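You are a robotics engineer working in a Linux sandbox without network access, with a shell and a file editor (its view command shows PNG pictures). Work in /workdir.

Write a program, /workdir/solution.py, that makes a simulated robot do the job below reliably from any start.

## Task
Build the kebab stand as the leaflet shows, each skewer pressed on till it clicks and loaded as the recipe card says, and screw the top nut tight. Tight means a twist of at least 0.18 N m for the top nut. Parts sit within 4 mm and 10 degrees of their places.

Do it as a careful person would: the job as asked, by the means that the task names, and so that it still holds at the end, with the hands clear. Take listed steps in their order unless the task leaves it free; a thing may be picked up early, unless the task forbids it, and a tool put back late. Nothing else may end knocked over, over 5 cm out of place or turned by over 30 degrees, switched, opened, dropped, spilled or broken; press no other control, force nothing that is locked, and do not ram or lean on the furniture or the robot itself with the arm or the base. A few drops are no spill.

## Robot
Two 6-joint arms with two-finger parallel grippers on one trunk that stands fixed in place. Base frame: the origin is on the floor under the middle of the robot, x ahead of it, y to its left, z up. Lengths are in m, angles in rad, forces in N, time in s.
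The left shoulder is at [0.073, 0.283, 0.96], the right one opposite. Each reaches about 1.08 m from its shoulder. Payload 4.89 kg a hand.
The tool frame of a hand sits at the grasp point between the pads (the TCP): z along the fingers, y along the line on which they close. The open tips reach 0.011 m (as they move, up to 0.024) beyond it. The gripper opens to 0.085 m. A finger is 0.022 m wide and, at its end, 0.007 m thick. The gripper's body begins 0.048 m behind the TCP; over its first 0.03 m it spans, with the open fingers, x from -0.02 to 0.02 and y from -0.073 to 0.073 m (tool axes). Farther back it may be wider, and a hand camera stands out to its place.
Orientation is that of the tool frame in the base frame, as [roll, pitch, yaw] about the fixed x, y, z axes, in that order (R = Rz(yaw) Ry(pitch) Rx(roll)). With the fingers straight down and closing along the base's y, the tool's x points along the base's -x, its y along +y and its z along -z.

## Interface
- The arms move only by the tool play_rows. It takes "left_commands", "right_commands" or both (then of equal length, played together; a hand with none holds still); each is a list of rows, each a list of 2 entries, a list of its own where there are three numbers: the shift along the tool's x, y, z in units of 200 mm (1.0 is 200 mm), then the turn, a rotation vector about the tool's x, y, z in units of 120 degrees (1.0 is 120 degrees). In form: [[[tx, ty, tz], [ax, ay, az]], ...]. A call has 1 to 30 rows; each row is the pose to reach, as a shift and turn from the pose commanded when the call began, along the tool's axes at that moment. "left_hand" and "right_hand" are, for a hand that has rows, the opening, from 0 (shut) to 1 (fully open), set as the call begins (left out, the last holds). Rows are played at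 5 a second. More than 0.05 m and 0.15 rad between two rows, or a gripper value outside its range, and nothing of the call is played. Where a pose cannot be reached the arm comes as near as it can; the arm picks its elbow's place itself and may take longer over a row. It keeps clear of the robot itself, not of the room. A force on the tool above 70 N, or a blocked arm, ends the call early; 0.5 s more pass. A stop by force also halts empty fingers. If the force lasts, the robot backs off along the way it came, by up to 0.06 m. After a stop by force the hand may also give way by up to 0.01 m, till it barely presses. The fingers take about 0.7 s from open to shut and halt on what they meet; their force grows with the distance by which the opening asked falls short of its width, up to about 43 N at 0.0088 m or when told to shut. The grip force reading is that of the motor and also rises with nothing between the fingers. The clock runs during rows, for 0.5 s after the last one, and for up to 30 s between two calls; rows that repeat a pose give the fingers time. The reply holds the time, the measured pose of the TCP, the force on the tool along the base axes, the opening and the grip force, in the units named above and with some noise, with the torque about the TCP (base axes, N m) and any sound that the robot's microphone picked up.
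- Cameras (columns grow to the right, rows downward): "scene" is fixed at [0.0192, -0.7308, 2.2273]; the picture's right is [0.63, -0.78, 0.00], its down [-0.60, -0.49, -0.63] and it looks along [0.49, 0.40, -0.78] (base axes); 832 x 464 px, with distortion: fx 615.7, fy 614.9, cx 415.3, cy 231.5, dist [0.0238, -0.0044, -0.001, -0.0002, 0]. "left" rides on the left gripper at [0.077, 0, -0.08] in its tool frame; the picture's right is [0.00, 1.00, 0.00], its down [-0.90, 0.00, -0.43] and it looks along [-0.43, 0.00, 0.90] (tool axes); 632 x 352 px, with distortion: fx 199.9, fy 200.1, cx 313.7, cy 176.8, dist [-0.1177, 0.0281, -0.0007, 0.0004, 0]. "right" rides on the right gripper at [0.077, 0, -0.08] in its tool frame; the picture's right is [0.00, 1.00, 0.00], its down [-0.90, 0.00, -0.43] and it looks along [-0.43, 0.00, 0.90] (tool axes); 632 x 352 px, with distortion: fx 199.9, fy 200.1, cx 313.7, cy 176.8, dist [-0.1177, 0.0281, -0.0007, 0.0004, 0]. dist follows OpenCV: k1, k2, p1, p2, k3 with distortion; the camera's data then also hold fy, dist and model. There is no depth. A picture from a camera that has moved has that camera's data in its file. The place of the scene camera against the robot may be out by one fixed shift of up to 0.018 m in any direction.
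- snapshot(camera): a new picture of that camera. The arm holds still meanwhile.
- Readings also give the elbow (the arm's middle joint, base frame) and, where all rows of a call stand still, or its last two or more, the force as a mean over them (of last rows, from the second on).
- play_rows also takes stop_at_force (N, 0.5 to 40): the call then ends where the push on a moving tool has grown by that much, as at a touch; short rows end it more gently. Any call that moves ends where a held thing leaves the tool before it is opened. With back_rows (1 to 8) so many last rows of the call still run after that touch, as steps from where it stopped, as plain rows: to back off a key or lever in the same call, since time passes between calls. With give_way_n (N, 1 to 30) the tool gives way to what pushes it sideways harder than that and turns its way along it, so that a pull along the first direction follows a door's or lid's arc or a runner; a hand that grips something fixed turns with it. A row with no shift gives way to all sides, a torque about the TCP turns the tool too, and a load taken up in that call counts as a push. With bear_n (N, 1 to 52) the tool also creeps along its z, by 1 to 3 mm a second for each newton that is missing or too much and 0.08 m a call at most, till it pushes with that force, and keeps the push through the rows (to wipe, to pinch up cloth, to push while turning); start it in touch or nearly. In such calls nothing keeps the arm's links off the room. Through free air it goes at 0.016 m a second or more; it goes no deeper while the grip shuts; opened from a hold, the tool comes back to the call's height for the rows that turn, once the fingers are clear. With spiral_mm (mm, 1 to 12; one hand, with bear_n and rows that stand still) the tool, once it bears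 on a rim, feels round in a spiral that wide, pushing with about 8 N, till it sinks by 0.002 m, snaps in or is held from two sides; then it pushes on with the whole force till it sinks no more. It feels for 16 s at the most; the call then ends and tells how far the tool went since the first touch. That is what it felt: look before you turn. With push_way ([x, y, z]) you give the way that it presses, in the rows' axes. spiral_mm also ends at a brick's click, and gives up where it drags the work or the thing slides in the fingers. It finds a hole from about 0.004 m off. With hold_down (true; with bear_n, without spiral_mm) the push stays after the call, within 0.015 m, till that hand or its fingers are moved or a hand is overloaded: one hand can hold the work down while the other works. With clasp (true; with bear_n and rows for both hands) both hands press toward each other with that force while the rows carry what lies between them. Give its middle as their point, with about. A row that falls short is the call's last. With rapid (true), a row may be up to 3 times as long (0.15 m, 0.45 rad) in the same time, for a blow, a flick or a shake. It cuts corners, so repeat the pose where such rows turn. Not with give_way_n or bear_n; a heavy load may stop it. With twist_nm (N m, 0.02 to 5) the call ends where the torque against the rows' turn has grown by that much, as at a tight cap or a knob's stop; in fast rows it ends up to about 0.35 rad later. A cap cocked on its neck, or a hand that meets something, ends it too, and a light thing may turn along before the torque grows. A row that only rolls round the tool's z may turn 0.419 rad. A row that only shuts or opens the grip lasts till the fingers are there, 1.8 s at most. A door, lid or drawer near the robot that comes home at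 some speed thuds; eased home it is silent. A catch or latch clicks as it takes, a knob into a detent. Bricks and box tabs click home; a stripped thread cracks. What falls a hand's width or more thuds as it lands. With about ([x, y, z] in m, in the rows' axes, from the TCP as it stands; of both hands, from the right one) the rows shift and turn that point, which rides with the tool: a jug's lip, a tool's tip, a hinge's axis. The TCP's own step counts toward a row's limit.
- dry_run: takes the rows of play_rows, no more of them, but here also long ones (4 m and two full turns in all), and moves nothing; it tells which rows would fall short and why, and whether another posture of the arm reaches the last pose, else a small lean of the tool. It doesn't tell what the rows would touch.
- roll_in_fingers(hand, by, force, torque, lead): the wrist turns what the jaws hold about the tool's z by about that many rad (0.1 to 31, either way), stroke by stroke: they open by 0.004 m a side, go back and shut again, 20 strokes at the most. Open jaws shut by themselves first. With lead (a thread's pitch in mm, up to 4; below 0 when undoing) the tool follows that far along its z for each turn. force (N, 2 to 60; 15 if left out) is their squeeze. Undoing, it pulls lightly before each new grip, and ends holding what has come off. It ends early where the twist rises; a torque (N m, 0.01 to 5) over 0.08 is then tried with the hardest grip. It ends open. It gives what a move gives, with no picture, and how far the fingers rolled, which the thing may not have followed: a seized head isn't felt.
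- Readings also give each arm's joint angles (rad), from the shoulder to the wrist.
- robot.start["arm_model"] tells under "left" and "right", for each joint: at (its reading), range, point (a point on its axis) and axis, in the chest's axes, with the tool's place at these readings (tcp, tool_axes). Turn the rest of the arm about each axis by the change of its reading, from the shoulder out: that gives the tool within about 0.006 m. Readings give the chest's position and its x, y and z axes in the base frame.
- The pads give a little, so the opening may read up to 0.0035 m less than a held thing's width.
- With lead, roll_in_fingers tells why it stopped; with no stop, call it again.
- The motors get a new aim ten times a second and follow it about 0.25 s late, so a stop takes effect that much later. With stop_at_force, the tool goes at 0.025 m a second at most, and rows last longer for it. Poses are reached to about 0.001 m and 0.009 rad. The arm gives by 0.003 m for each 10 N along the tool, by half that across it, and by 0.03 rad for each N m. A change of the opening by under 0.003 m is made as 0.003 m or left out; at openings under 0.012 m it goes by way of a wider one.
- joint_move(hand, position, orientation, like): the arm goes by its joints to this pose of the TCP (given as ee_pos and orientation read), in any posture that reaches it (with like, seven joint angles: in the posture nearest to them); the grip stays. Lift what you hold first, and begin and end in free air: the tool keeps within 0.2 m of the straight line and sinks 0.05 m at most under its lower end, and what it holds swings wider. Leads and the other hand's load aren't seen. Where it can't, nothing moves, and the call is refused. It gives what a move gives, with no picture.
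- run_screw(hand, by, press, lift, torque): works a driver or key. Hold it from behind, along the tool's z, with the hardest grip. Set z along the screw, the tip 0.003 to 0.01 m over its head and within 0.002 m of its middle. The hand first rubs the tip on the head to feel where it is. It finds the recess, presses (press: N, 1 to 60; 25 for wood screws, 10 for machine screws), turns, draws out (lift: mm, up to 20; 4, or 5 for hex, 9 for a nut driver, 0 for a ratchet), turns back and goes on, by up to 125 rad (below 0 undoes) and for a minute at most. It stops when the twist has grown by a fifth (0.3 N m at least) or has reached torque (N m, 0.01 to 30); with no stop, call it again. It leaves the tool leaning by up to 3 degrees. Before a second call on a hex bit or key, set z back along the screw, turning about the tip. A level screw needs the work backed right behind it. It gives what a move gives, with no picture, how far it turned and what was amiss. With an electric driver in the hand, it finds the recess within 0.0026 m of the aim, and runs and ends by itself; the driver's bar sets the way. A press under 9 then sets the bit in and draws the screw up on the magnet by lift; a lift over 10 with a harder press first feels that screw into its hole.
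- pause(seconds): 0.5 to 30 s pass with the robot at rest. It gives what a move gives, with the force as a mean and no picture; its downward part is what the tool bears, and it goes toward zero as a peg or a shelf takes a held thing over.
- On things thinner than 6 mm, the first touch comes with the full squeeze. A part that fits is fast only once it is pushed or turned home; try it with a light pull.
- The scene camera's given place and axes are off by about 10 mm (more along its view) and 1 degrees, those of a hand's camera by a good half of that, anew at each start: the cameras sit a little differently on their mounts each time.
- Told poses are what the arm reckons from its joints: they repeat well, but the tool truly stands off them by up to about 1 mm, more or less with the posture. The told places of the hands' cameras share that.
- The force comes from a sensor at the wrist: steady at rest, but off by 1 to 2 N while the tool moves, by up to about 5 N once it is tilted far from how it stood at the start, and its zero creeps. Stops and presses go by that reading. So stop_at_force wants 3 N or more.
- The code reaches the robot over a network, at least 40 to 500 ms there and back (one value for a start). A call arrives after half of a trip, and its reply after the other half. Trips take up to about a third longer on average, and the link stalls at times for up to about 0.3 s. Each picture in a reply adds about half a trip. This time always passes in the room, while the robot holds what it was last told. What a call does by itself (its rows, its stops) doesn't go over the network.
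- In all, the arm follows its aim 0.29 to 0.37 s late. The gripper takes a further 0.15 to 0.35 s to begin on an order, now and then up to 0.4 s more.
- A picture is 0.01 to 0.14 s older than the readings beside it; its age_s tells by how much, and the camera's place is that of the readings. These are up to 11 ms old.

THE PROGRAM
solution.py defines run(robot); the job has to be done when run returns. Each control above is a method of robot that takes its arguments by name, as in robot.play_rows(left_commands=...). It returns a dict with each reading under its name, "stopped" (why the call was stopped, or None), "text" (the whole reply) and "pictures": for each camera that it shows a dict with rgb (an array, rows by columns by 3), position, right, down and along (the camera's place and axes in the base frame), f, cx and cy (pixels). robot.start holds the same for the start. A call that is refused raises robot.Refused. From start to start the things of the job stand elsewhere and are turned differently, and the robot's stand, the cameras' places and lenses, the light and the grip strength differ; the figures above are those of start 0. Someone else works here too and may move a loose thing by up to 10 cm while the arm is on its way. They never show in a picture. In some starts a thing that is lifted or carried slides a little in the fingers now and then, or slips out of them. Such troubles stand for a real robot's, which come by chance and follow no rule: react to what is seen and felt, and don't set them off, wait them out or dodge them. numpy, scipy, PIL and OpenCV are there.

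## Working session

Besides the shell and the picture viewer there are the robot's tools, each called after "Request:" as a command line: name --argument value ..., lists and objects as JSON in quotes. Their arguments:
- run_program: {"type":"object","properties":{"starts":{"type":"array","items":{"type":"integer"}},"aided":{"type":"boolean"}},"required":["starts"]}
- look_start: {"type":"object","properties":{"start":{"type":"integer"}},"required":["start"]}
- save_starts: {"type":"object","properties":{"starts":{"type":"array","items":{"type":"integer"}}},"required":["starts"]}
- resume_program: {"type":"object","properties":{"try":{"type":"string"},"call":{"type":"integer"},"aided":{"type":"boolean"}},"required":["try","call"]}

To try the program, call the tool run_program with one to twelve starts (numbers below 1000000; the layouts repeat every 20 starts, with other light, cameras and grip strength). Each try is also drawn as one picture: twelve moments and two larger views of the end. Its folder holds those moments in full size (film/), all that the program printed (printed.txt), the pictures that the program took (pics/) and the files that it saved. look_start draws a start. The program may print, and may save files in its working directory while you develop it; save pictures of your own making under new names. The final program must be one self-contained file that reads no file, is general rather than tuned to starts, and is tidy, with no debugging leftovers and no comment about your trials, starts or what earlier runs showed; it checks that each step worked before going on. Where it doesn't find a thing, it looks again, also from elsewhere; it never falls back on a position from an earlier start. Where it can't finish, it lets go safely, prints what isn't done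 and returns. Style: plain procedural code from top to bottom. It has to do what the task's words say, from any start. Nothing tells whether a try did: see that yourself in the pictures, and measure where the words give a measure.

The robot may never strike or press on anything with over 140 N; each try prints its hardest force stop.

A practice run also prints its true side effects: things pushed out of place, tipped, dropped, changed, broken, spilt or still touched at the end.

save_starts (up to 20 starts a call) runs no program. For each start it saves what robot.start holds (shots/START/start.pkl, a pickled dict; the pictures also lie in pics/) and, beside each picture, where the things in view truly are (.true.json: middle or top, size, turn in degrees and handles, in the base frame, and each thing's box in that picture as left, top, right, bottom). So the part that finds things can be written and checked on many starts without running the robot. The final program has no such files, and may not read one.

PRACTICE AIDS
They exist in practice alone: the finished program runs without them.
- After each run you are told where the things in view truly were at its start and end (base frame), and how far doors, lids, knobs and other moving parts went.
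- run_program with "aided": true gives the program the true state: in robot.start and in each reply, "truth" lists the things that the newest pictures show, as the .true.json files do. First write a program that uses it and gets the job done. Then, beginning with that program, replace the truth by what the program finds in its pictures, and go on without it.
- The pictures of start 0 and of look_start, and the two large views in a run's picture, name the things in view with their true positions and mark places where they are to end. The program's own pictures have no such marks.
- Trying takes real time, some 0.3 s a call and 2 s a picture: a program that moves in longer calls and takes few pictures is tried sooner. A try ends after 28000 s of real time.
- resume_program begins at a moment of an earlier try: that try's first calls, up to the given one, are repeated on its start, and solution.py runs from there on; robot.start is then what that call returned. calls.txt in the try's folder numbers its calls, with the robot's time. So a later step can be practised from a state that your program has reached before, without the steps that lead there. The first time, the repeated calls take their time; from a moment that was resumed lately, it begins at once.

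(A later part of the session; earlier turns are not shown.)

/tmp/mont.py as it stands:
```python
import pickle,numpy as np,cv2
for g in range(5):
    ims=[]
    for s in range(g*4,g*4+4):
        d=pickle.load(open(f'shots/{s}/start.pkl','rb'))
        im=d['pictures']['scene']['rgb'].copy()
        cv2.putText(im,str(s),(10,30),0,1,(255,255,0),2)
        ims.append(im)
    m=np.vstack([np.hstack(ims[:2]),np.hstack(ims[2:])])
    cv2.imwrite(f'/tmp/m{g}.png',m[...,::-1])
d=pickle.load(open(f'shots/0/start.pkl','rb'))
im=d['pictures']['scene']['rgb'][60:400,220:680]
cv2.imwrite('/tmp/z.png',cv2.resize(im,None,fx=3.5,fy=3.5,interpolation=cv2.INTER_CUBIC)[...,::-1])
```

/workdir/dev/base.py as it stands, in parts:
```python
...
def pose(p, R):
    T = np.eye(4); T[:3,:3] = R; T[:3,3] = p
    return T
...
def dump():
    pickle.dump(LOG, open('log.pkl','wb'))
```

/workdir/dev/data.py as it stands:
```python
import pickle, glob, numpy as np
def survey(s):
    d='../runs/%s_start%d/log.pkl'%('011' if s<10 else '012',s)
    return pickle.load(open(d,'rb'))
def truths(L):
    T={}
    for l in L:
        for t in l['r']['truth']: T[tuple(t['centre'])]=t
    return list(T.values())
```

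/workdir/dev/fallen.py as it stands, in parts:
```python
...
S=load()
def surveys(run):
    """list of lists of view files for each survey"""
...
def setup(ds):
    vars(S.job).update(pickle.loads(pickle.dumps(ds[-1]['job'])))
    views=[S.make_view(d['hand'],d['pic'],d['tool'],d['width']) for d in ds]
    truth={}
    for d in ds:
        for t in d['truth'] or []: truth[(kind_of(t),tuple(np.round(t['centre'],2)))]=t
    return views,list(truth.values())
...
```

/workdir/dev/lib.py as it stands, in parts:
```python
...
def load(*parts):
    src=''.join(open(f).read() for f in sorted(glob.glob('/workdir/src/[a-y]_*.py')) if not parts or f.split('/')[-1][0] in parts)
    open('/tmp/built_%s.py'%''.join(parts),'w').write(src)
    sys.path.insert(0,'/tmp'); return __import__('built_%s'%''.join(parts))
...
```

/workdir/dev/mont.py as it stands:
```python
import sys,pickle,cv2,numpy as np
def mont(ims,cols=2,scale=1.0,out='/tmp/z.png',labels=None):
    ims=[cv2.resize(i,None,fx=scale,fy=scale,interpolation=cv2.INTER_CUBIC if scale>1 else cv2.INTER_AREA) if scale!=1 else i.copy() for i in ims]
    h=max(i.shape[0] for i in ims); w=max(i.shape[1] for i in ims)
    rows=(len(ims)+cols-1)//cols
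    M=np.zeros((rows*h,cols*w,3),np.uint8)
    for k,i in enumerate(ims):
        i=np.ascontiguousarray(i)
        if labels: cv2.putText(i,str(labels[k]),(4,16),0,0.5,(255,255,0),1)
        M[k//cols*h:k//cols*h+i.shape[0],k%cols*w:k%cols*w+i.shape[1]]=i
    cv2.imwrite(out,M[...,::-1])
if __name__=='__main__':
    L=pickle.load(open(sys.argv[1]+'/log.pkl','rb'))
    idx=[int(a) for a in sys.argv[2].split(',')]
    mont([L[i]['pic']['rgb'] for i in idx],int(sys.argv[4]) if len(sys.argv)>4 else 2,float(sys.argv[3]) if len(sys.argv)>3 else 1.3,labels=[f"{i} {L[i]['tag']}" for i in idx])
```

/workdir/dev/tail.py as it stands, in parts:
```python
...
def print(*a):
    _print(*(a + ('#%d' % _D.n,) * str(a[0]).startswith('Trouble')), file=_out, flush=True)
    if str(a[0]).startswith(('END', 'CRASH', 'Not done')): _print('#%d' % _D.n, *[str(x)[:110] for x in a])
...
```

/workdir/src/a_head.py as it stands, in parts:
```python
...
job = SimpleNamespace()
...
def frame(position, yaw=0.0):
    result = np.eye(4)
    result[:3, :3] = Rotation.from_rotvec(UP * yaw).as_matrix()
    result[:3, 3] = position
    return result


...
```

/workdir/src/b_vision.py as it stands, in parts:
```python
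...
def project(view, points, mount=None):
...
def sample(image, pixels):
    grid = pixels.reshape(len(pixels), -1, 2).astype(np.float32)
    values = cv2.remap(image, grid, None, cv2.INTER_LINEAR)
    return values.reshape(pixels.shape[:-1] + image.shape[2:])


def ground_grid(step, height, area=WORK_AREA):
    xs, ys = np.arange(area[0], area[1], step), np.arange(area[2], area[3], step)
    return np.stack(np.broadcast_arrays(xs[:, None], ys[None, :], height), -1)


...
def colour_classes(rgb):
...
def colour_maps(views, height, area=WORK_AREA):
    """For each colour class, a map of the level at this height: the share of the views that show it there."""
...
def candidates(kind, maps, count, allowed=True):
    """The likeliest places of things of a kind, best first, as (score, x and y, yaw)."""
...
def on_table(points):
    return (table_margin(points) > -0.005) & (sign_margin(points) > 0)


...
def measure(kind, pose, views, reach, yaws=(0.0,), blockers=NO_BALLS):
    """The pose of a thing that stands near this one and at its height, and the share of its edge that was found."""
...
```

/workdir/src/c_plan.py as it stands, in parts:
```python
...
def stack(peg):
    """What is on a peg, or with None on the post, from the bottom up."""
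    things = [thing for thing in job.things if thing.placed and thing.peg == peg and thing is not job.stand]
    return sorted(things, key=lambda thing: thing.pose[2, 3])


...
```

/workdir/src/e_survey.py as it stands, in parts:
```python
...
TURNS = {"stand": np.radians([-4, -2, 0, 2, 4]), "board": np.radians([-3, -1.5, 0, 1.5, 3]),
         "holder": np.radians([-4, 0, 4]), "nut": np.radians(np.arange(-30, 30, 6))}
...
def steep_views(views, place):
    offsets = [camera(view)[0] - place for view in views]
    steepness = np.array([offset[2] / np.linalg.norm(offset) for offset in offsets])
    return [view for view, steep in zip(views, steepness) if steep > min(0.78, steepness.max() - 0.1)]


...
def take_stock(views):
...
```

```bash
cd /workdir; cat src/f_steps.py
```

```text
# ---------------------------------------------------------------- taking and putting down

def held_pose(hand):
    return job.tool[hand] @ job.grasp


def carrying_pose(place, height, yaw, tilt):
    """The hand pose that brings the underside of the held thing to this place and height."""
    pose = np.array([0, 0, 0, yaw, tilt], float)
    pose[:3] = np.append(place, height) - (tool_frames(pose) @ job.grasp)[:3, 3]
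    return pose


def bring_to(hand, place, height):
    """Shift the hand till the underside of the held thing is at this place and height."""
    for _ in range(3):
        miss = np.append(place, height) - held_pose(hand)[:3, 3]
        if np.linalg.norm(miss * [1, 1, 0.3]) < 0.0004:
            break
        shift(hand, miss)


def note_slide(hand, depth):
    """Note that the held thing hangs this much lower in the fingers."""
    job.grasp = np.linalg.inv(job.tool[hand]) @ frame(-depth * UP) @ held_pose(hand)


def close_on(hand, kind):
    set_opening(hand, GRIP[kind][3])
    wait(hand)
    if not grips(hand, kind):
        raise Trouble(f"the fingers have not got the {kind}")


def grip(thing, hand, planned, hover=HOVER):
    """Look at a thing from close over it, and shut the fingers on it."""
    kind, turns = thing.kind, TURNS.get(thing.kind, (0.0,))
    travel(hand, planned + [0, 0, hover, 0, 0])
    set_opening(hand, GRIP[kind][2] + PLAY)
    pose, share = measure(kind, thing.pose, [look(hand)], 0.008, turns, obstacles(thing))
    if share < 0.4:
        thing.placed = False
        raise Trouble(f"the {kind} is no longer where it was")
    aim = planned + [*(pose - thing.pose)[:3, 3], wrap(yaw_of(pose) - yaw_of(thing.pose)), 0]
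    move(hand, aim + [0, 0, hover - 0.005, 0, 0])
    if lower(hand, job.pose[hand][2] - aim[2], 0.004):
        raise Trouble(f"the fingers met something on their way to the {kind}")
    if np.linalg.norm(aim[:3] - job.pose[hand][:3]) > 0.0008:
        shift(hand, aim[:3] - job.pose[hand][:3])
    close_on(hand, kind)
    thing.pose = measure(kind, pose, [look(hand)], 0.004, turns, obstacles(thing))[0]
    job.grasp = np.linalg.inv(job.tool[hand]) @ thing.pose


def take(thing, plan):
    """Grip a thing and lift it."""
    hand = plan.hand
    grip(thing, hand, plan.grip)
    job.held, thing.plan = thing, plan
    job.way_back = SimpleNamespace(hand=hand, yaw=job.pose[hand][3], tilt=plan.tilt,
                                   goal=SimpleNamespace(place=thing.pose[:2, 3], seat=thing.pose[2, 3]))
    shift(hand, (0.04 if thing.kind == "skewer" else HOVER) * UP)
    if thing.kind == "skewer":
        slides = np.outer(np.arange(-0.003, 0.043, 0.001), -UP)
        seen = search_pose(outline("skewer"), held_pose(hand), [look(hand)], obstacles(), slides)
        slide = held_pose(hand)[2, 3] - seen[2, 3]
        if slide > 0.009:
            lower(hand, 0.046 - slide, 0.0015, force=3)
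            let_go(hand, thing.pose)
            raise Trouble("the skewer has slid down in the fingers")


def let_go(hand, pose):
    """Open the fingers a little, and note where the held thing comes to rest."""
    thing, job.held = job.held, None
    thing.pose = pose
    set_opening(hand, GRIP[thing.kind][2] + PLAY)


def put_down(plan):
    """Set the held thing on a free spot."""
    hand, goal = plan.hand, plan.goal
    travel(hand, carrying_pose(goal.place, goal.seat + 0.04, plan.yaw, plan.tilt))
    bring_to(hand, goal.place, goal.seat + 0.04)
    if not lower(hand, 0.026, 0.004):
        lower(hand, 0.022, 0.0015, force=3)
    pose, height = held_pose(hand), SIZE[job.held.kind][1]
    let_go(hand, frame([*apply(pose, [0, 0, height / 2])[:2], goal.seat], yaw_of(pose)))
    rise_to(hand, max(job.pose[hand][2], goal.seat + height) + HOVER)


def fetch(kind, peg=None):
    """Take a thing of this kind in a grip in which it can go on the stand, if need be by way of a free spot."""
    for _ in range(4):
        if not loose(kind):
            raise Trouble(f"no {kind} is to be seen")
        plan, thing = plan_step(loose(kind), stand_goal(kind, peg))
        take(thing, plan)
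        if plan.goal.on_stand:
            return thing
        put_down(plan)
    raise Trouble(f"no grip brings the {kind} to the stand")


def clear_behind_stand():
    """Bring out the pieces that the loaded skewers would keep the hands from."""
    pegs = [stand_goal("skewer", peg).place for peg in range(3)]
    loaded = np.concatenate([row_of_balls((*place, TABLE), (*place, COLLAR_TOP), 0.024) for place in pegs])
    for thing in [thing for kind in FOODS for thing in loose(kind)]:
        balls = np.concatenate([obstacles(thing), loaded])
        if any(np.sum(pick_options(hand, thing, tilt, balls)[1] < 1.5) > 1 for tilt in TILTS for hand in SIDE):
            continue
        plan = next(filter(None, (plan_carry(thing, spot) for spot in free_spots(thing)[:10])), None)
        if plan:
            take(thing, plan)
            put_down(plan)


# ---------------------------------------------------------------- standing fallen things up

def turn_up(thing):
    """Take a fallen thing, turn it upright or half way there, and set it on a free spot."""
    plan = plan_righting(thing)
    hand = plan.hand
    set_opening(hand, GRIP[thing.kind][2] + PLAY)
    travel(hand, plan.grip + [0, 0, HOVER, 0, 0])
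    if lower(hand, job.pose[hand][2] - plan.grip[2], 0.002, force=3):
        shift(hand, 0.001 * UP)
    if job.pose[hand][2] > plan.grip[2] + 0.006:
        raise Trouble(f"the fingers met something on their way to the fallen {thing.kind}")
    close_on(hand, thing.kind)
    job.held, job.way_back, job.grasp = thing, plan, np.linalg.inv(job.tool[hand]) @ thing.pose
    shift(hand, HOVER * UP)
    put_down(plan)


def stand_up(thing):
    """Look at a thing from all round and turn it, till it is seen to stand as it should."""
    for _ in range(4):
        views = look_round(thing)
        if not seen_standing(thing, views):
            thing.pose = find_fallen(thing, np.repeat(middle_of(thing)[:2], 2) + [-0.1, 0.1, -0.1, 0.1], views)
        if seen_standing(thing, views):
            return
        turn_up(thing)
    raise Trouble(f"the {thing.kind} does not stay upright")


def recover(views):
    """See in the views of a survey that all things are there; find those that have fallen, and stand them up."""
    doubtful = [thing for kind in FOODS for thing in loose(kind) if not seen_standing(thing, views)]
    doubtful += loose("nut") * ("nut" in job.dropped)
    job.things = [thing for thing in job.things if not any(thing is other for other in doubtful)]
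    needed = ["skewer"] * 3 + sum(job.recipe, []) + ["cup", "nut"]
    for kind in dict.fromkeys(needed):
        while sum(thing.kind == kind for thing in job.things) < needed.count(kind):
            thing = new_thing(kind, None)
            thing.pose = find_fallen(thing, WORK_AREA, views)
            job.things.append(thing)
            stand_up(thing)


# ---------------------------------------------------------------- putting things on the stand

FEELERS = np.concatenate([[(0, 0, 0), (0.005, 0, 0), (0, 0, 0)],        # the second one surely meets the rim
                          0.0015 * heading(np.radians([0, 180, 90, 270])),
                          0.0026 * heading(np.radians([45, 225, 135, 315]))])[:, :2]


def check_stand(view):
    """Measure the stand anew in this view; its turn only if the view shows its handle."""
    blockers = [balls_of(thing.kind, held_pose(view.hand) if thing is job.held else thing.pose)
                for thing in job.things if thing is not job.stand]
    blockers = np.concatenate(blockers)
    handle_shown = len(visible_edges(outline("stand")[-32:], job.stand.pose, view, blockers)[0]) > 20
    turns = TURNS["stand"] if handle_shown else (0.0,)
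    pose, share = measure("stand", job.stand.pose, [view], 0.006, turns, blockers)
    if share < 0.4 or not handle_shown and np.linalg.norm((pose - job.stand.pose)[:2, 3]) > 0.003:
        raise Trouble("the stand is no longer where it was")
    move_stand(pose)


def bring_over_rod(thing):
    """Carry the held thing to its rod or peg, and tell its goal as measured from there."""
    plan, hand = thing.plan, thing.plan.hand
    travel(hand, carrying_pose(plan.goal.place, plan.goal.hover, plan.yaw, plan.tilt))
    check_stand(look(hand))
    goal = stand_goal(thing.kind, plan.goal.peg)
    if thing.kind == "holder":
        turn = wrap(goal.yaw - yaw_of(held_pose(hand)), 2 * np.pi / 3)
        move(hand, carrying_pose(goal.place, goal.hover, job.pose[hand][3] + turn, plan.tilt))
    return goal


def feel_for_hole(thing, goal):
    """Lower the held thing on to its rod or peg, feeling round for the hole. Tells whether it came to rest."""
    hand, rim, height = thing.plan.hand, goal.entry, goal.hover
    for offset in FEELERS:
        bring_to(hand, goal.place + offset, height)
        touched = lower(hand, height - rim + 0.014, 0.0015)
        height = held_pose(hand)[2, 3]
        if height < rim - (0.003 if thing.kind == "nut" else 0.006):
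            note_slide(hand, rim - goal.entry)
            return touched
        rim, height = max(rim, height), height + 0.014
        shift(hand, 0.014 * UP)
    raise Trouble(f"the {thing.kind} does not go on")


def thread(thing):
    """Bring the held thing on to its rod or peg, and note it as placed. Tells whether it will go no lower."""
    goal, job.clicked = bring_over_rod(thing), False
    try:
        touched = feel_for_hole(thing, goal)
    except Trouble:
        if job.held:
            raise
        touched = True          # it fell right over its rod; whether it has found its place is checked afterwards
    job.held, thing.placed, thing.peg = None, True, goal.peg
    thing.pose = frame([*goal.place, goal.seat], yaw_of(held_pose(thing.plan.hand)))
    return touched


def leave_on_stand(thing):
    """Open the fingers, and rise over the thing and its rod."""
    set_opening(thing.plan.hand, GRIP[thing.kind][2] + PLAY)
    rise_to(thing.plan.hand, max(thing.plan.goal.entry, thing.pose[2, 3] + SIZE[thing.kind][1]) + 0.036)


def fit_skewer(peg):
    if not stack(peg):
        skewer = fetch("skewer", peg)
        thread(skewer)
        leave_on_stand(skewer)
    press_home(stack(peg)[0])


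def press_home(skewer):
    """Press on the skewer's point with the end of a finger till it clicks."""
    hand, pose = skewer.plan.hand, np.array([0, 0, 0, skewer.plan.yaw, skewer.plan.tilt])
    point, finger_end = apply(skewer.pose, [0, 0, SIZE["skewer"][1] + 0.008]), [0, 0.0035, finger_reach(0.0)]
    pose[:3] = point - apply(tool_frames(pose), finger_end)
    set_opening(hand, 0.0)
    travel(hand, pose)
    shift(hand, point - apply(job.tool[hand], finger_end))
    if not lower(hand, 0.016, 0.0015) or apply(job.tool[hand], finger_end)[2] < point[2] - 0.011:
        skewer.placed = False
        raise Trouble("the skewer does not stand on its peg")
    for force in (15, 25, 35, 45, 52):
        if not job.clicked:
            play(hand, np.array([job.tool[hand]] * 6), bear_n=force, push_way=downward(hand))
    rise_to(hand, job.pose[hand][2] + 0.02)
    if not job.clicked:
        raise Trouble("the skewer has not clicked")
    set_opening(hand, 0.04)


def fit_food(kind, peg, layer):
    if len(stack(peg)) <= layer:
        piece = fetch(kind, peg)
        if not thread(piece):
            lower(piece.plan.hand, held_pose(piece.plan.hand)[2, 3] - piece.plan.release, 0.005)
        leave_on_stand(piece)
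        make_sure_of(piece)


def fit_on_post(kind):
    """Slide the holder or the cup down the post till it is felt to sit."""
    if len(stack(None)) <= POST_PARTS.index(kind):
        part = fetch(kind)
        hand, seat = part.plan.hand, part.plan.goal.seat
        thread(part)
        for _ in range(4):
            if held_pose(hand)[2, 3] > seat + 0.012 and grips(hand, kind):
                lower(hand, held_pose(hand)[2, 3] - seat - 0.008, 0.003, force=8)
        felt = grips(hand, kind) and lower(hand, 0.016, 0.0015) and grips(hand, kind)
        if felt and held_pose(hand)[2, 3] > seat + 0.012:
            job.held, part.placed = part, False
            raise Trouble(f"the {kind} does not go all the way down")
        leave_on_stand(part)
        if not felt:
            make_sure_of(part)


def make_sure_of(thing):
    """See that a thing has come to rest in its place on the stand, if need be from all round."""
    if not shows(look(thing.plan.hand), thing.kind, thing.pose, obstacles(thing)):
        thing.placed = False
        views = steep_views(survey(), thing.pose[:3, 3])
        if not any(shows(view, thing.kind, thing.pose, obstacles()) for view in views):
            raise Trouble(f"the {thing.kind} is not in its place")
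        thing.placed = True
        job.things.append(thing)


def turned_poses(pose, axis, angles):
    """A hand pose turned about the upright line through this point."""
    poses = np.tile(pose, (len(angles), 1))
    poses[:, :3] = axis + Rotation.from_rotvec(np.outer(angles, UP)).apply(pose[:3] - axis)
    poses[:, 3] += angles
    return poses


def turn_about_nut(hand, angle, row, pitch=0.0, **options):
    """Turn the hand about the nut's axis, in rows of about this angle. Tells whether a twist has stopped it."""
    angles = np.linspace(0, angle, min(2 + int(abs(angle) / row), 30))[1:]
    helix = np.array([frame(share * pitch / (2 * np.pi) * UP, share) for share in np.append(angles, angle)])
    return play(hand, held_pose(hand) @ helix @ np.linalg.inv(job.grasp), **options)


def screw_tight(nut):
    """Run the gripped nut down its thread stroke by stroke, then press down on it and pull it tight."""
    hand, width, step = nut.plan.hand, GRIP["nut"][2], STROKE / 4
    home = job.pose[hand][3]
    poses = turned_poses(job.pose[hand], held_pose(hand)[:3, 3], step * np.arange(-9, 10))
    free = clearance(hand, poses, width + PLAY, obstacles(nut)) > 0.002
    first = home - step * max(np.argmin(np.append(free[8::-1], False)), 4)
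    last = min(home + step * np.argmin(np.append(free[10:], False)), first + 10 * step)
    snug, turned = False, 0.0
    while turned < 20 * np.pi:
        start, pressing = job.pose[hand][3], snug
        if pressing:
            press = dict(bear_n=12, push_way=downward(hand))
            play(hand, np.array([job.tool[hand]] * 6), **press)
            if turn_about_nut(hand, max(first - start, -0.45), 0.016, twist_nm=0.28, **press):
                return
        snug = not pressing and turn_about_nut(hand, first - start, 0.1, THREAD_PITCH, twist_nm=0.1)
        stroke = job.pose[hand][3] - start
        turned -= stroke
        nut.pose = nut.pose @ frame(stroke * THREAD_PITCH / (2 * np.pi) * UP, stroke)
        set_opening(hand, width + PLAY)
        turn_about_nut(hand, STROKE * ((last - job.pose[hand][3] + 0.1) // STROKE), 0.12)
        if pressing:
            bring_to(hand, nut.pose[:2, 3], nut.pose[2, 3])
        close_on(hand, "nut")
    raise Trouble("the nut turns without getting tight")


def fit_nut():
    nut = stack(None)[-1]
    if nut.kind == "nut":
        yaw = nut.plan.yaw + wrap(yaw_of(nut.pose) + STROKE / 2 - nut.plan.yaw, STROKE)
        grip(nut, nut.plan.hand, grip_poses("nut", [nut.pose[:3, 3]], [yaw], nut.plan.tilt)[0, 0], hover=0.03)
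    else:
        nut = fetch("nut")
        thread(nut)
        nut.pose = held_pose(nut.plan.hand)
        close_on(nut.plan.hand, "nut")
    screw_tight(nut)
    leave_on_stand(nut)


# ---------------------------------------------------------------- the job

def back_off():
    """Lift the hand clear; what it still holds goes back to where it came from."""
    hand = job.hand
    if job.held:
        if np.linalg.norm((held_pose(hand) - job.stand.pose)[:2, 3]) < SIZE["stand"][0]:
            rise_to(hand, job.pose[hand][2] + stand_goal(job.held.kind).hover - held_pose(hand)[2, 3])
        put_down(job.way_back)
    elif job.pose[hand][2] < 0.96:
        set_opening(hand, min(job.width[hand] + PLAY, 0.085))
        rise_to(hand, 0.96)


def persist(step, *arguments):
    """Do a step; after a trouble, back off, look over the table again and try once more."""
    for attempt in range(ATTEMPTS):
        try:
            if attempt:
                back_off()
                if step is not survey:
                    recover(survey())
            return step(*arguments)
        except Trouble as trouble:
            print(f"Trouble: {trouble}.")
            last_trouble = trouble
    raise last_trouble


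def prepare(robot):
    chest = np.array(robot.start["chest position"])
    job.robot, job.hand, job.held, job.clicked = robot, "left", None, False
    job.shoulder = {hand: chest + robot.start["arm_model"][hand]["point"][0] for hand in SIDE}
    job.tool, job.pose, job.width = {}, {}, {}
    job.mount, job.casts = {hand: np.zeros(6) for hand in SIDE}, {hand: [] for hand in SIDE}
    job.calibrated, job.surveys, job.card_looks = set(), 0, 0
    job.recipe, job.first_views, job.dropped = [], None, set()
    job.board, job.signs = frame([0, 0, TABLE]), ground_grid(CELL, TABLE)[-1]
    job.stand, job.things = new_thing("stand", frame([0, 0, TABLE])), []
    job.stand.placed = True
    note(robot.start)


def withdraw():
    """Let go of whatever is still held, and take the hand out of the way."""
    for _ in range(3):
        try:
            back_off()
            return travel(job.hand, PARKED[job.hand])
        except Trouble as trouble:
            print(f"Trouble: {trouble}.")


def run(robot):
    prepare(robot)
    try:
        persist(travel, "right", PARKED["right"])
        persist(survey)
        persist(learn_recipe)
        persist(clear_behind_stand)
        for peg in range(3):
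            persist(fit_skewer, peg)
        for layer, peg in itertools.product((1, 2, 3, 4), range(3)):
            persist(fit_food, job.recipe[peg][layer - 1], peg, layer)
        persist(fit_on_post, "holder")
        persist(fit_on_post, "cup")
        persist(fit_nut)
    except Trouble as trouble:
        count = sum(thing.placed and thing is not job.stand for thing in job.things)
        print(f"Not done: {trouble}. {count} of the 18 things are on the stand, and the nut is not tight.")
    withdraw()
```

```bash
cd /workdir/runs/039_start1027; cat calls.txt | tail -14; python3 -c "
import cv2,numpy as np
r=[cv2.imread(l+'_right.png') for l in 'abcd']
cv2.imwrite('/tmp/m.png',np.vstack([np.hstack(r[:2]),np.hstack(r[2:])]))
"; grep -n "RIGHTING\|FIND\|Trouble\|DROP" ../038_start1027/log.txt | cut -c1-200
```

```text
410 1184.0 s play_rows
411 1185.4 s play_rows
412 1185.7 s snapshot
413 1186.1 s snapshot
414 1188.7 s play_rows
415 1191.6 s play_rows
416 1191.9 s snapshot
417 1192.4 s snapshot
418 1194.2 s play_rows
419 1194.5 s snapshot
420 1195.0 s snapshot
421 1197.5 s play_rows
422 1197.8 s snapshot
423 1198.2 s snapshot
16:DROP skewer #58 [ 0.7793 -0.1895  0.9566  0.6966 -0.005 ] True
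29:  #101 FIND skewer views 18 score 0.30 mid [ 0.755 -0.243  0.809] lean 1 az -100 err [103.  127.3  -1.8] tilt 0 127s
31:  #117 FIND skewer views 6 score 0.39 mid [ 0.755 -0.243  0.81 ] lean 1 az -94 err [103.4 126.8  -1.3] tilt 0 23s
32:  #117 RIGHTING right [ 0.755 -0.243  0.839] yaw -30 tilt 0 -> yaw -30 tilt 0 at [ 0.84 -0.32] seat 0.740 cost 0.3 6s
49:DROP corn #159 [ 0.6748 -0.1082  0.8929  1.7456 -0.004 ] True
69:DROP nut #213 [ 0.7248 -0.2794  0.9395  1.0416 -0.    ] True
81:  #256 FIND nut views 18 score 0.67 mid [ 0.806 -0.357  0.755] lean 180 az 112 no truth 7s
83:  #272 FIND nut views 6 score 0.92 mid [ 0.806 -0.357  0.754] lean 180 az -106 no truth 2s
84:  #272 RIGHTING right [ 0.802 -0.362  0.768] yaw 60 tilt 30 -> yaw -40 tilt -60 at [0.711 0.011] seat 0.765 cost 7.3 4s
93:  #302 FIND nut views 5 score 1.02 mid [0.702 0.019 0.764] lean 90 az 141 no truth 1s
94:  #302 RIGHTING right [0.689 0.029 0.78 ] yaw -39 tilt 38 -> yaw -40 tilt -53 at [0.7  0.02] seat 0.748 cost 1.5 1s
112:DROP skewer #344 [ 0.7276 -0.2845  0.975   0.7666 -0.007 ] True
123:  #385 FIND skewer views 18 score 0.67 mid [ 0.66  -0.403  0.759] lean 82 az -162 err [  8.5 -33.  -52.3] tilt 0 50s
125:  #401 FIND skewer views 6 score 0.91 mid [ 0.66  -0.404  0.759] lean 82 az -163 err [  7.9 -33.7 -51.7] tilt 0 20s
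126:  #401 RIGHTING right [ 0.611 -0.419  0.782] yaw 17 tilt 38 -> yaw 50 tilt -44 at [ 0.8  -0.44] seat 0.740 cost 2.3 1s
135:  #428 FIND skewer views 6 score 0.89 mid [ 0.816 -0.358  0.748] lean 95 az 79 err [163.9  11.9 -63.1] tilt 0 17s
136:  #428 RIGHTING right [ 0.81  -0.386  0.77 ] yaw 79 tilt 7 -> yaw 80 tilt 13 at [ 0.789 -0.505] seat 0.751 cost 6.4 1s
145:  #457 FIND skewer views 6 score 0.91 mid [ 0.797 -0.439  0.749] lean 96 az 79 err [145.4 -69.  -62.4] tilt 0 13s
146:  #457 RIGHTING right [ 0.793 -0.462  0.768] yaw 79 tilt -7 -> yaw 80 tilt -1 at [ 0.789 -0.505] seat 0.751 cost 5.6 2s
155:  #483 FIND skewer views 6 score 0.87 mid [ 0.803 -0.439  0.749] lean 96 az 79 err [150.6 -69.2 -62.4] tilt 0 21s
156:  #483 RIGHTING right [ 0.798 -0.463  0.767] yaw 79 tilt -7 -> yaw 80 tilt -1 at [ 0.789 -0.505] seat 0.751 cost 5.8 2s
164:Trouble the skewer does not stay upright #496
174:  #536 FIND skewer views 17 score 0.57 mid [ 0.801 -0.439  0.748] lean 96 az 79 err [149.2 -69.  -62.8] tilt 0 35s
176:  #552 FIND skewer views 6 score 0.88 mid [ 0.801 -0.439  0.748] lean 95 az 79 err [149.2 -68.5 -62.9] tilt 0 23s
177:  #552 RIGHTING right [ 0.798 -0.456  0.767] yaw 79 tilt -38 -> yaw 80 tilt 58 at [ 0.8  -0.44] seat 0.740 cost 6.1 2s
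186:  #577 FIND skewer views 6 score 0.98 mid [ 0.841 -0.369  0.748] lean 96 az 69 err [188.5   1.  -63.1] tilt 0 13s
187:  #577 RIGHTING right [ 0.831 -0.393  0.769] yaw 69 tilt 0 -> yaw 70 tilt 6 at [ 0.777 -0.502] seat 0.751 cost 6.3 1s
196:  #606 FIND skewer views 6 score 0.95 mid [ 0.801 -0.439  0.748] lean 95 az 70 err [148.8 -69.3 -62.8] tilt 0 12s
197:  #606 RIGHTING right [ 0.792 -0.464  0.769] yaw 70 tilt 0 -> yaw 70 tilt 5 at [ 0.777 -0.502] seat 0.751 cost 6.3 1s
206:  #634 FIND skewer views 6 score 0.95 mid [ 0.799 -0.438  0.748] lean 94 az 70 err [147.3 -68.4 -63.4] tilt 0 12s
207:  #634 RIGHTING right [ 0.79  -0.463  0.768] yaw 70 tilt 0 -> yaw 70 tilt 4 at [ 0.777 -0.502] seat 0.751 cost 6.3 1s
215:Trouble the skewer does not stay upright #646
225:  #688 FIND skewer views 18 score 0.63 mid [ 0.802 -0.441  0.747] lean 96 az 70 err [149.7 -70.7 -63.6] tilt 0 47s
227:  #704 FIND skewer views 6 score 0.92 mid [ 0.802 -0.441  0.747] lean 93 az 71 err [149.8 -70.5 -63.8] tilt 0 12s
228:  #704 RIGHTING right [ 0.793 -0.464  0.77 ] yaw 71 tilt -38 -> yaw 70 tilt 56 at [ 0.8  -0.44] seat 0.740 cost 6.1 1s
237:  #728 FIND skewer views 6 score 0.99 mid [ 0.842 -0.373  0.748] lean 96 az 70 err [190.5  -3.2 -62.8] tilt 0 13s
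238:  #728 RIGHTING right [ 0.834 -0.398  0.77 ] yaw 70 tilt 0 -> yaw 70 tilt 6 at [ 0.777 -0.502] seat 0.751 cost 6.3 1s
247:  #757 FIND skewer views 6 score 0.92 mid [ 0.801 -0.438  0.747] lean 95 az 70 err [148.6 -67.9 -64. ] tilt 0 13s
248:  #757 RIGHTING right [ 0.792 -0.462  0.768] yaw 70 tilt 0 -> yaw 70 tilt 5 at [ 0.777 -0.502] seat 0.751 cost 6.3 1s
257:  #784 FIND skewer views 6 score 0.95 mid [ 0.798 -0.44   0.747] lean 94 az 70 err [146.4 -69.7 -63.9] tilt 0 13s
258:  #784 RIGHTING right [ 0.79  -0.464  0.768] yaw 70 tilt 0 -> yaw 70 tilt 4 at [ 0.777 -0.502] seat 0.751 cost 6.3 1s
266:Trouble the skewer does not stay upright #799
```

View /tmp/m.png

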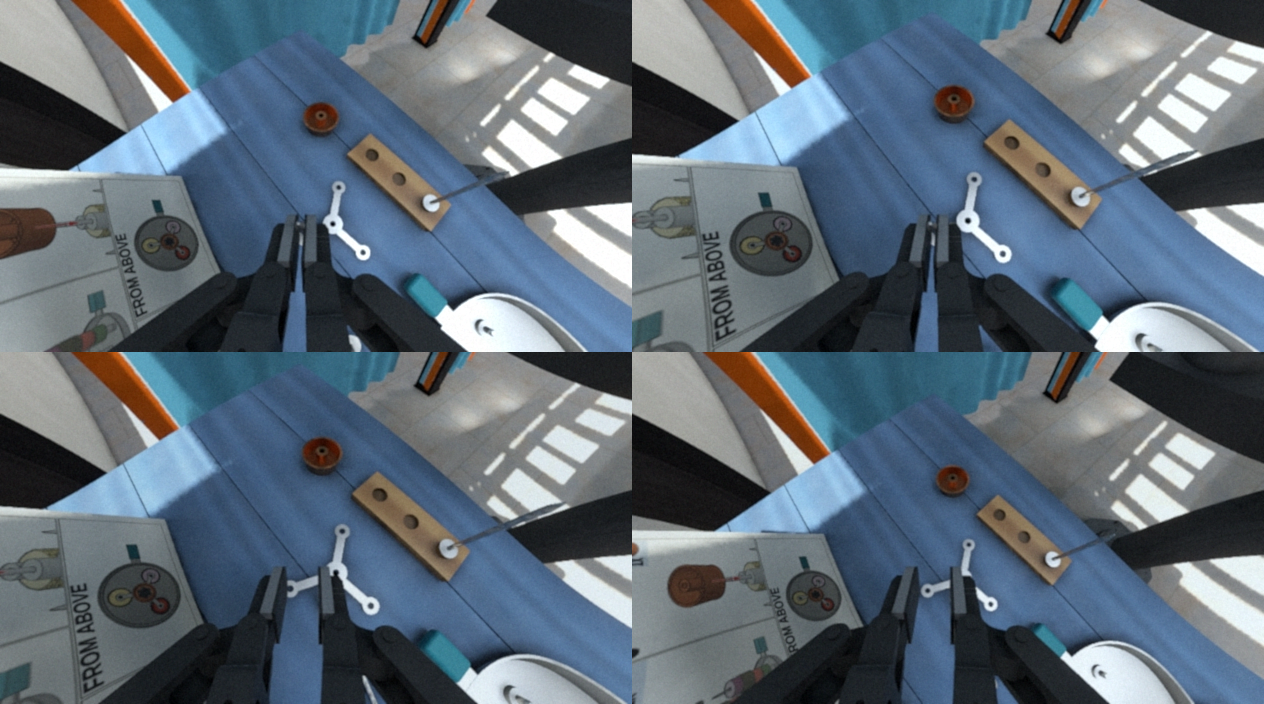

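```bash
cd /workdir/runs/039_start1027; python3 -c "
import cv2,numpy as np
r=[cv2.imread(l+'_scene.png') for l in 'abcd']
print(r[0].shape)
cv2.imwrite('/tmp/m0.png',r[1])
r=[cv2.resize(x[190:330,440:580],None,fx=4,fy=4,interpolation=cv2.INTER_CUBIC) for x in r]
cv2.imwrite('/tmp/m.png',np.vstack([np.hstack(r[:2]),np.hstack(r[2:])]))
"
```

```text
(464, 832, 3)
```

View /tmp/m.png

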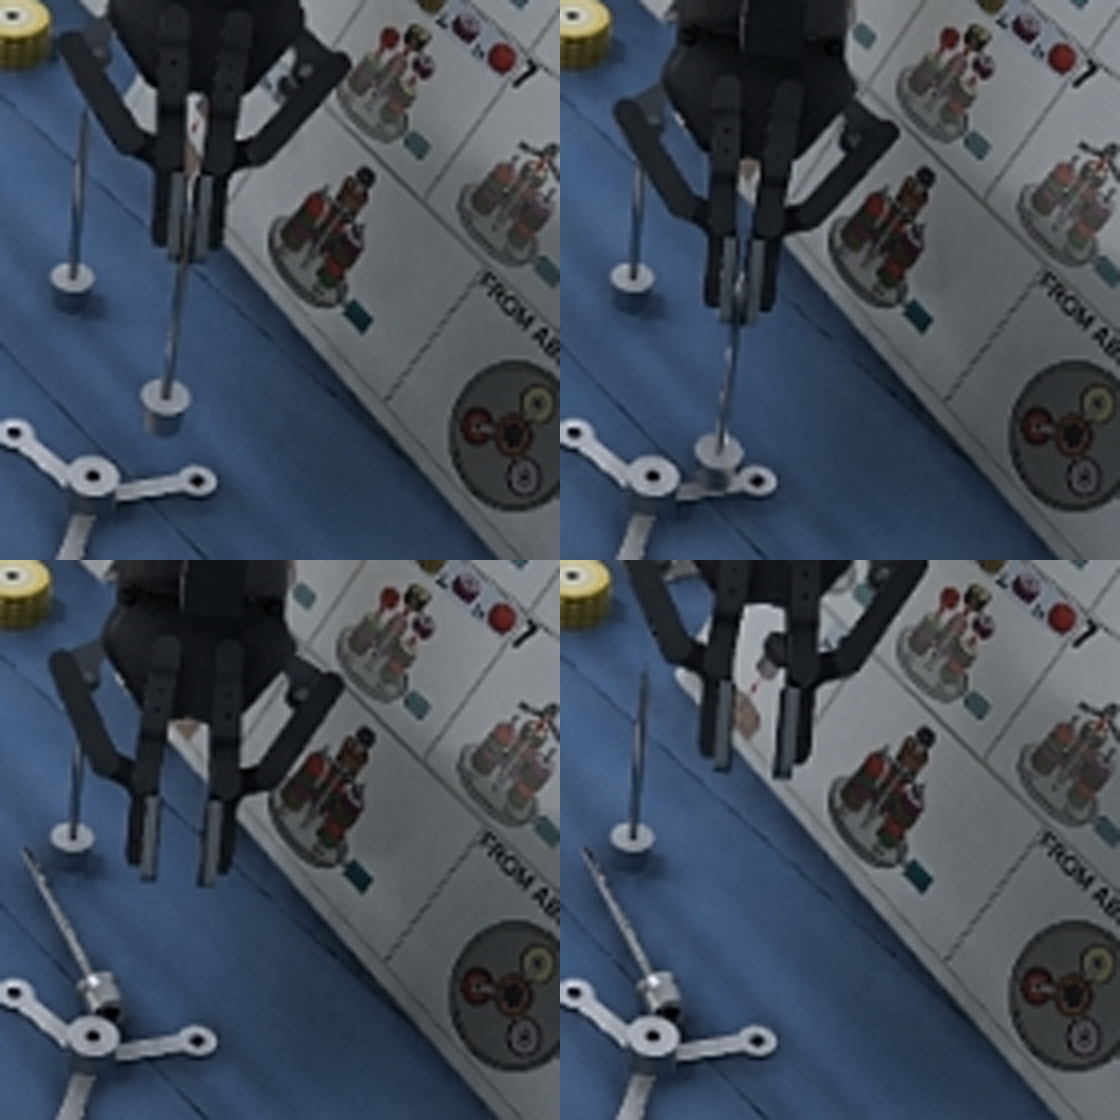

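```bash
cd /workdir/runs/038_start1027; grep -n "sta\[" log.txt | cut -c1-420; ls | head; grep -o '"name": "three[^}]*' ../../shots/1027/pics/*scene*.true.json | cut -c1-300
```

```text
6:    sta[ 0.734 -0.173] ske[ 0.66  -0.469] ske[ 0.656 -0.419] ske[ 0.653 -0.369] cup[ 0.677 -0.561] nut[ 0.761 -0.677] oni[0.789 0.212] cou[0.583 0.115]/ oni[0.664 0.22 ] cou[0.899 0.289] cou[0.778 0.113] oni[0.902 0.203]/ tom[0.884 0.01 ] cor[ 0.589 -0.058] tom[0.96 0.09] cor[ 0.942 -0.119] cor[0.669 0.109] tom[0.684 0.328] rac[ 0.656 -0.418]
27:    sta[ 0.734 -0.173] ske[ 0.656 -0.419] ske[ 0.653 -0.37 ] cup[ 0.677 -0.561] nut[ 0.761 -0.677] oni[0.789 0.212] oni[0.663 0.221] cou[0.582 0.115]/ cou[0.778 0.113] cou[0.899 0.289] tom[0.884 0.01 ] cor[ 0.589 -0.058] oni[0.902 0.203]/ tom[0.96 0.09] cor[0.668 0.109] cor[ 0.941 -0.118] tom[0.684 0.328] rac[ 0.656 -0.418]
59:    sta[ 0.734 -0.173] ske[ 0.839 -0.319] ske[ 0.656 -0.419] ske[ 0.653 -0.369] cup[ 0.677 -0.561] nut[ 0.761 -0.677] oni[0.789 0.212] cou[0.582 0.115]/ oni[0.663 0.22 ] cou[0.778 0.112] tom[0.884 0.01 ] cou[0.9   0.289] cor[ 0.65  -0.092] oni[0.902 0.202]/ tom[0.959 0.089] cor[ 0.942 -0.119] tom[0.684 0.327] cor[0.668 0.109] rac[ 0.656 -0.416]
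79:    sta[ 0.734 -0.173] ske[ 0.84  -0.319] ske[ 0.656 -0.419] ske[ 0.653 -0.369] hol[ 0.767 -0.433] cup[ 0.676 -0.561] oni[0.789 0.212] cou[0.583 0.115]/ oni[0.663 0.22 ] cor[ 0.65  -0.093] cou[0.778 0.113] tom[0.884 0.01 ] cou[0.9   0.289] oni[0.902 0.203]/ tom[0.96 0.09] cor[ 0.942 -0.119] tom[0.684 0.327] cor[0.669 0.109] rac[ 0.658 -0.418]
121:    sta[ 0.734 -0.173] ske[ 0.839 -0.319] ske[ 0.653 -0.37 ] cup[ 0.677 -0.562] nut[0.701 0.02 ] oni[0.789 0.212] oni[0.663 0.221] cou[0.582 0.115]/ cou[0.899 0.289] cor[ 0.65  -0.093] cou[0.778 0.113] tom[0.885 0.01 ] oni[0.902 0.203]/ tom[0.959 0.09 ] cor[0.669 0.109] cor[ 0.941 -0.118] tom[0.684 0.328] rac[ 0.656 -0.418]
172:    sta[ 0.734 -0.173] ske[ 0.84  -0.319] ske[ 0.653 -0.369] cup[ 0.677 -0.561] nut[0.701 0.02 ] oni[0.789 0.212] cou[0.582 0.115]/ oni[0.663 0.22 ] cou[0.778 0.112] cou[0.9   0.289] tom[0.884 0.01 ] oni[0.902 0.202]/ cor[ 0.65  -0.092] tom[0.959 0.09 ] cor[ 0.942 -0.119] tom[0.684 0.328] cor[0.669 0.109] rac[ 0.656 -0.416]
223:    sta[ 0.734 -0.173] ske[ 0.84  -0.319] ske[ 0.653 -0.369] cup[ 0.676 -0.561] nut[0.7  0.02] oni[0.789 0.212] oni[0.664 0.22 ] cou[0.583 0.115]/ cou[0.899 0.289] cou[0.778 0.113] oni[0.902 0.203]/ cor[ 0.65  -0.092] tom[0.884 0.01 ] tom[0.959 0.09 ] cor[ 0.942 -0.118] tom[0.684 0.327] cor[0.669 0.109] rac[ 0.658 -0.418]
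calls.txt
film.png
log.txt
printed.txt
solution.py
v0005.pk
v0007.pk
v0009.pk
v0011.pk
v0013.pk
"name": "three-armed holder", "centre": [0.764, -0.421, 0.749], "size": [0.108, 0.096, 0.018], "yaw": 8.0, "tilt": 0, "foot_top_z": [0.74, 0.758], "box": [439, 295, 494, 341]
```

```bash
cd /workdir; cat dev/fallen.py dev/lib.py dev/f1.py; for f in runs/0[23]*/log.txt; do l=$(grep -m1 "sta\[" $f); echo "$f $(echo "$l" | grep -o '[a-z]\{3\}\[' | sort | uniq -c | awk '{printf "%s%s ", $2, $1}')"; done | grep -v "cor\[3 cou\[3 cup\[1 hol\[1 nut\[1 oni\[3 rac\[1 ske\[3 sta\[1 tom\[3"; ls -d runs/0[23]*/ | wc -l; du -sh runs; df -h . | tail -1
```

```text
import pickle,glob,re,numpy as np,cv2,time
from lib import *
S=load()
def surveys(run):
    """list of lists of view files for each survey"""
    out=[];last=None
    for f in sorted(glob.glob('/workdir/runs/%s/v*.pk'%run)):
        d=pickle.load(open(f,'rb'))
        if d['ctx']!='survey': last=None; continue
        if last!=d['job']['surveys']: out.append([])
        last=d['job']['surveys']; out[-1].append(d)
    return out
def setup(ds):
    vars(S.job).update(pickle.loads(pickle.dumps(ds[-1]['job'])))
    views=[S.make_view(d['hand'],d['pic'],d['tool'],d['width']) for d in ds]
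    truth={}
    for d in ds:
        for t in d['truth'] or []: truth[(kind_of(t),tuple(np.round(t['centre'],2)))]=t
    return views,list(truth.values())
def rings(run):
    out=[];last=False
    for f in sorted(glob.glob('/workdir/runs/%s/v*.pk'%run)):
        d=pickle.load(open(f,'rb'))
        if d['ctx']!='look_round': last=None; continue
        key=np.round(d['job']['things'][-1].pose,4).tolist()
        if last!=key: out.append([])
        last=key; out[-1].append(d)
    return out
import sys,glob,pickle,numpy as np
from data import *
from mont import mont
def load(*parts):
    src=''.join(open(f).read() for f in sorted(glob.glob('/workdir/src/[a-y]_*.py')) if not parts or f.split('/')[-1][0] in parts)
    open('/tmp/built_%s.py'%''.join(parts),'w').write(src)
    sys.path.insert(0,'/tmp'); return __import__('built_%s'%''.join(parts))
def reset(S):
    S.job.mount={h:np.zeros(6) for h in S.SIDE}; S.job.casts={h:[] for h in S.SIDE}
np.set_printoptions(suppress=True,precision=4,linewidth=200)
KIND={'kebab':'stand','butter':'cup','three-armed':'holder','upright':'skewer'}
def kind_of(t): n=t['name'].split()[0]; return KIND.get(n,n)
from fallen import *
import sys
for run,k in [a.split(':') for a in sys.argv[1:]]:
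    sv=surveys(run); first=setup(sv[0])[0]; views,truth=setup(sv[int(k)]); S.job.first_views=first
    S.take_stock(views)
    for kind in ('skewer','nut'):
        if sum(t.kind==kind for t in S.job.things)==3: continue
        th=S.new_thing(kind,None); t0=time.time()
        try: th.pose=S.find_fallen(th,S.WORK_AREA,views)
        except S.Trouble as e: print(e,S.job.score); continue
        print(run,kind,'%.2f'%S.job.score,S.apply(th.pose,[0,0,S.SIZE[kind][1]/2]),np.degrees(S.lean_of(th.pose)),time.time()-t0); t0=time.time()
        S.job.things=[t for t in S.job.things if t.kind!='nut' or kind!='nut']+[th]
        try: p=S.plan_righting(th); print('   ',p,time.time()-t0)
        except S.Trouble as e: print(e)
runs/027_start13/log.txt 
runs/028_start13/log.txt 
runs/029_start13/log.txt 
runs/032_start13/log.txt 
runs/033_start13/log.txt 
runs/034_start1013/log.txt cor[3 cou[2 cup[1 hol[1 nut[1 oni[3 rac[1 ske[3 sta[1 tom[3 
runs/034_start1027/log.txt cor[3 cou[3 cup[1 nut[1 oni[3 rac[1 ske[3 sta[1 tom[3 
runs/035_start1027/log.txt cor[3 cou[3 cup[1 nut[1 oni[3 rac[1 ske[3 sta[1 tom[3 
runs/036_start1013/log.txt cor[3 cou[2 cup[1 hol[1 nut[1 oni[3 rac[1 ske[3 sta[1 tom[3 
runs/036_start1027/log.txt cor[3 cou[3 cup[1 nut[1 oni[3 rac[1 ske[3 sta[1 tom[3 
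runs/038_start1013/log.txt cor[3 cou[2 cup[1 hol[1 nut[1 oni[3 rac[1 ske[3 sta[1 tom[3 
runs/038_start1027/log.txt cor[3 cou[3 cup[1 nut[1 oni[3 rac[1 ske[3 sta[1 tom[3 
runs/039_start1027/log.txt 
75
6.6G	runs
/dev/vda        252G  8.3G   73G  11% /
```

```bash
cd /workdir/dev; cat > h1.py <<'EOF'
from fallen import *
import sys
run=sys.argv[1]
sv=surveys(run)
for k in map(int,sys.argv[2:]):
    ds=sv[k]; views,truth=setup(ds)
    if k==0:
        S.job.mount=sv[1][0]['job']['mount'] if len(sv)>1 else None
    S.take_stock(views)
    high, low = S.colour_maps(views, 0.76), S.colour_maps(views, 0.743)
    allowed=S.on_table(high['grid'])&(np.linalg.norm(high["grid"][..., :2] - S.job.stand.pose[:2, 3], axis=-1) > 0.101)
    for sc,place,yaw in S.candidates('holder',low,6,allowed):
        p=S.frame([*place,S.TABLE],yaw); q=S.measure('holder',p,S.steep_views(views,p[:3,3]),0.008,S.TURNS['holder'])
        print(k,'%.2f'%sc,place,np.degrees(yaw),q[0][:2,3],'%.2f'%q[1])
    ims=[]
    g=S.ground_grid(0.001,0.743,(0.66,0.88,-0.54,-0.32))
    for v in views[:6]:
        rgb=S.sample(v.rgb,S.project(v,g)); c=S.colour_classes(rgb)
        ims.append(np.vstack([(rgb*255).clip(0,255),np.stack([c['grey'],c['grey'],c['table']|c['grey']],-1)*255]))
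    cv2.imwrite('/tmp/m.png',np.hstack(ims).astype(np.uint8)[...,::-1])
EOF
python3 h1.py 038_start1027 0 1
```

```text
0 0.98 [1.174 0.356] 20.0 [1.1655 0.3526] 0.13
0 0.98 [1.2  0.33] 59.99999999999999 [1.2097 0.3282] 0.13
0 0.97 [1.144 0.336] 0.0 [1.136  0.3331] 0.22
0 0.97 [1.142 0.372] 115.0 [1.1352 0.3711] 0.27
0 0.96 [1.17 0.31] 70.0 [1.1765 0.3157] 0.04
0 0.93 [1.206 0.372] 59.99999999999999 [1.2097 0.371 ] 0.13
1 0.99 [1.196 0.348] 55.0 [1.2011 0.3493] 0.07
1 0.98 [1.172 0.374] 95.0 [1.1631 0.3672] 0.07
1 0.97 [1.14  0.354] 115.0 [1.132  0.3613] 0.15
1 0.96 [1.198 0.312] 55.0 [1.2075 0.3193] 0.14
1 0.96 [1.166 0.328] 14.999999999999998 [1.1578 0.3314] 0.09
1 0.95 [1.188 0.278] 50.0 [1.1959 0.2817] 0.10
```

View /tmp/m.png

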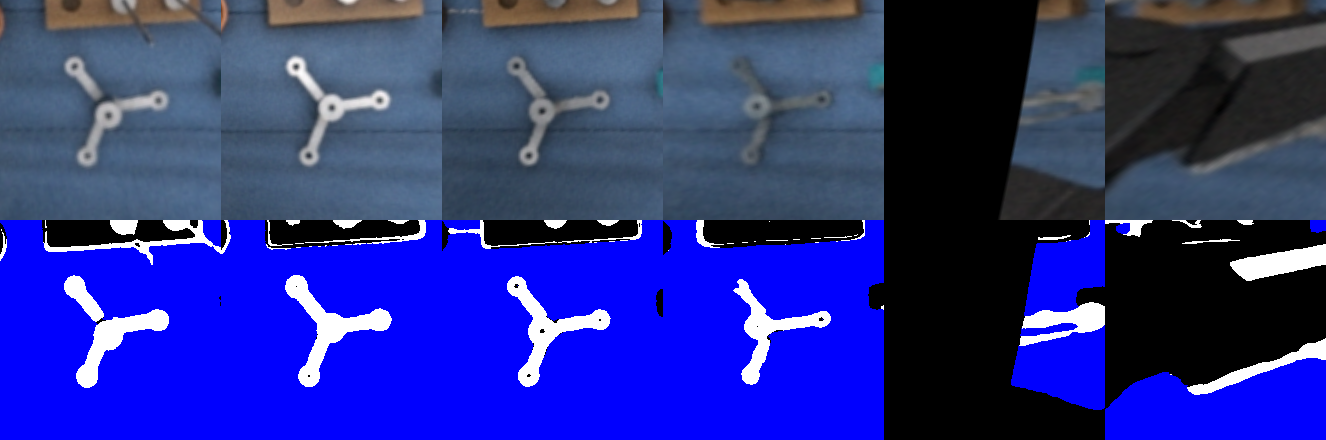

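```bash
cd /workdir/dev; cat > mkset.py <<'EOF'
# index of surveys: (run, files, calibrated mount)
import pickle,glob,os,sys
idx=pickle.load(open('/workdir/dev/index.pk','rb')) if os.path.exists('/workdir/dev/index.pk') else {}
for r in sorted(glob.glob('/workdir/runs/0*')):
    run=os.path.basename(r)
    if run in idx: continue
    out=[];last=None;mount=None
    for f in sorted(glob.glob(r+'/v[0-9]*.pk')):
        try: d=pickle.load(open(f,'rb'))
        except Exception: continue
        if 'job' not in d: break
        mount=d['job']['mount']
        if d['ctx']!='survey': last=None; continue
        if last!=d['job']['surveys']: out.append([])
        last=d['job']['surveys']; out[-1].append(f)
    idx[run]=(out,mount)
pickle.dump(idx,open('/workdir/dev/index.pk','wb'))
print({r:len(v[0]) for r,v in idx.items() if v[0]})
EOF
python3 mkset.py
```

```text
{'013_start0': 1, '013_start10': 1, '013_start15': 1, '013_start4': 1, '014_start0': 10, '014_start10': 6, '014_start15': 6, '014_start4': 5, '020_start0': 2, '020_start1': 1, '020_start10': 3, '020_start15': 1, '020_start2': 1, '020_start3': 1, '020_start4': 4, '020_start5': 1, '020_start6': 8, '020_start7': 1, '020_start8': 1, '020_start9': 7, '026_start0': 4, '026_start11': 5, '026_start12': 7, '026_start13': 5, '026_start14': 2, '026_start15': 2, '026_start2': 1, '026_start3': 8, '026_start5': 2, '026_start6': 2, '026_start8': 8, '026_start9': 2, '034_start1003': 8, '034_start1004': 2, '034_start1005': 9, '034_start1006': 6, '034_start1008': 9, '034_start1013': 10, '034_start1014': 5, '034_start1017': 9, '034_start1019': 3, '034_start1027': 3, '034_start1036': 3, '034_start1038': 1, '035_start1001': 1, '035_start1009': 1, '035_start1015': 2, '035_start1022': 1, '035_start1027': 2, '035_start1038': 1, '036_start1001':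 4, '036_start1004': 4, '036_start1009': 4, '036_start1013': 1, '036_start1015': 4, '036_start1022': 4, '036_start1027': 4, '036_start1038': 4, '037_start1001': 4, '037_start1004': 4, '037_start1009': 4, '037_start1015': 7, '037_start1022': 5, '037_start1038': 4, '038_start1004': 10, '038_start1006': 9, '038_start1009': 8, '038_start1013': 7, '038_start1015': 4, '038_start1017': 9, '038_start1027': 7, '038_start1038': 9}
```

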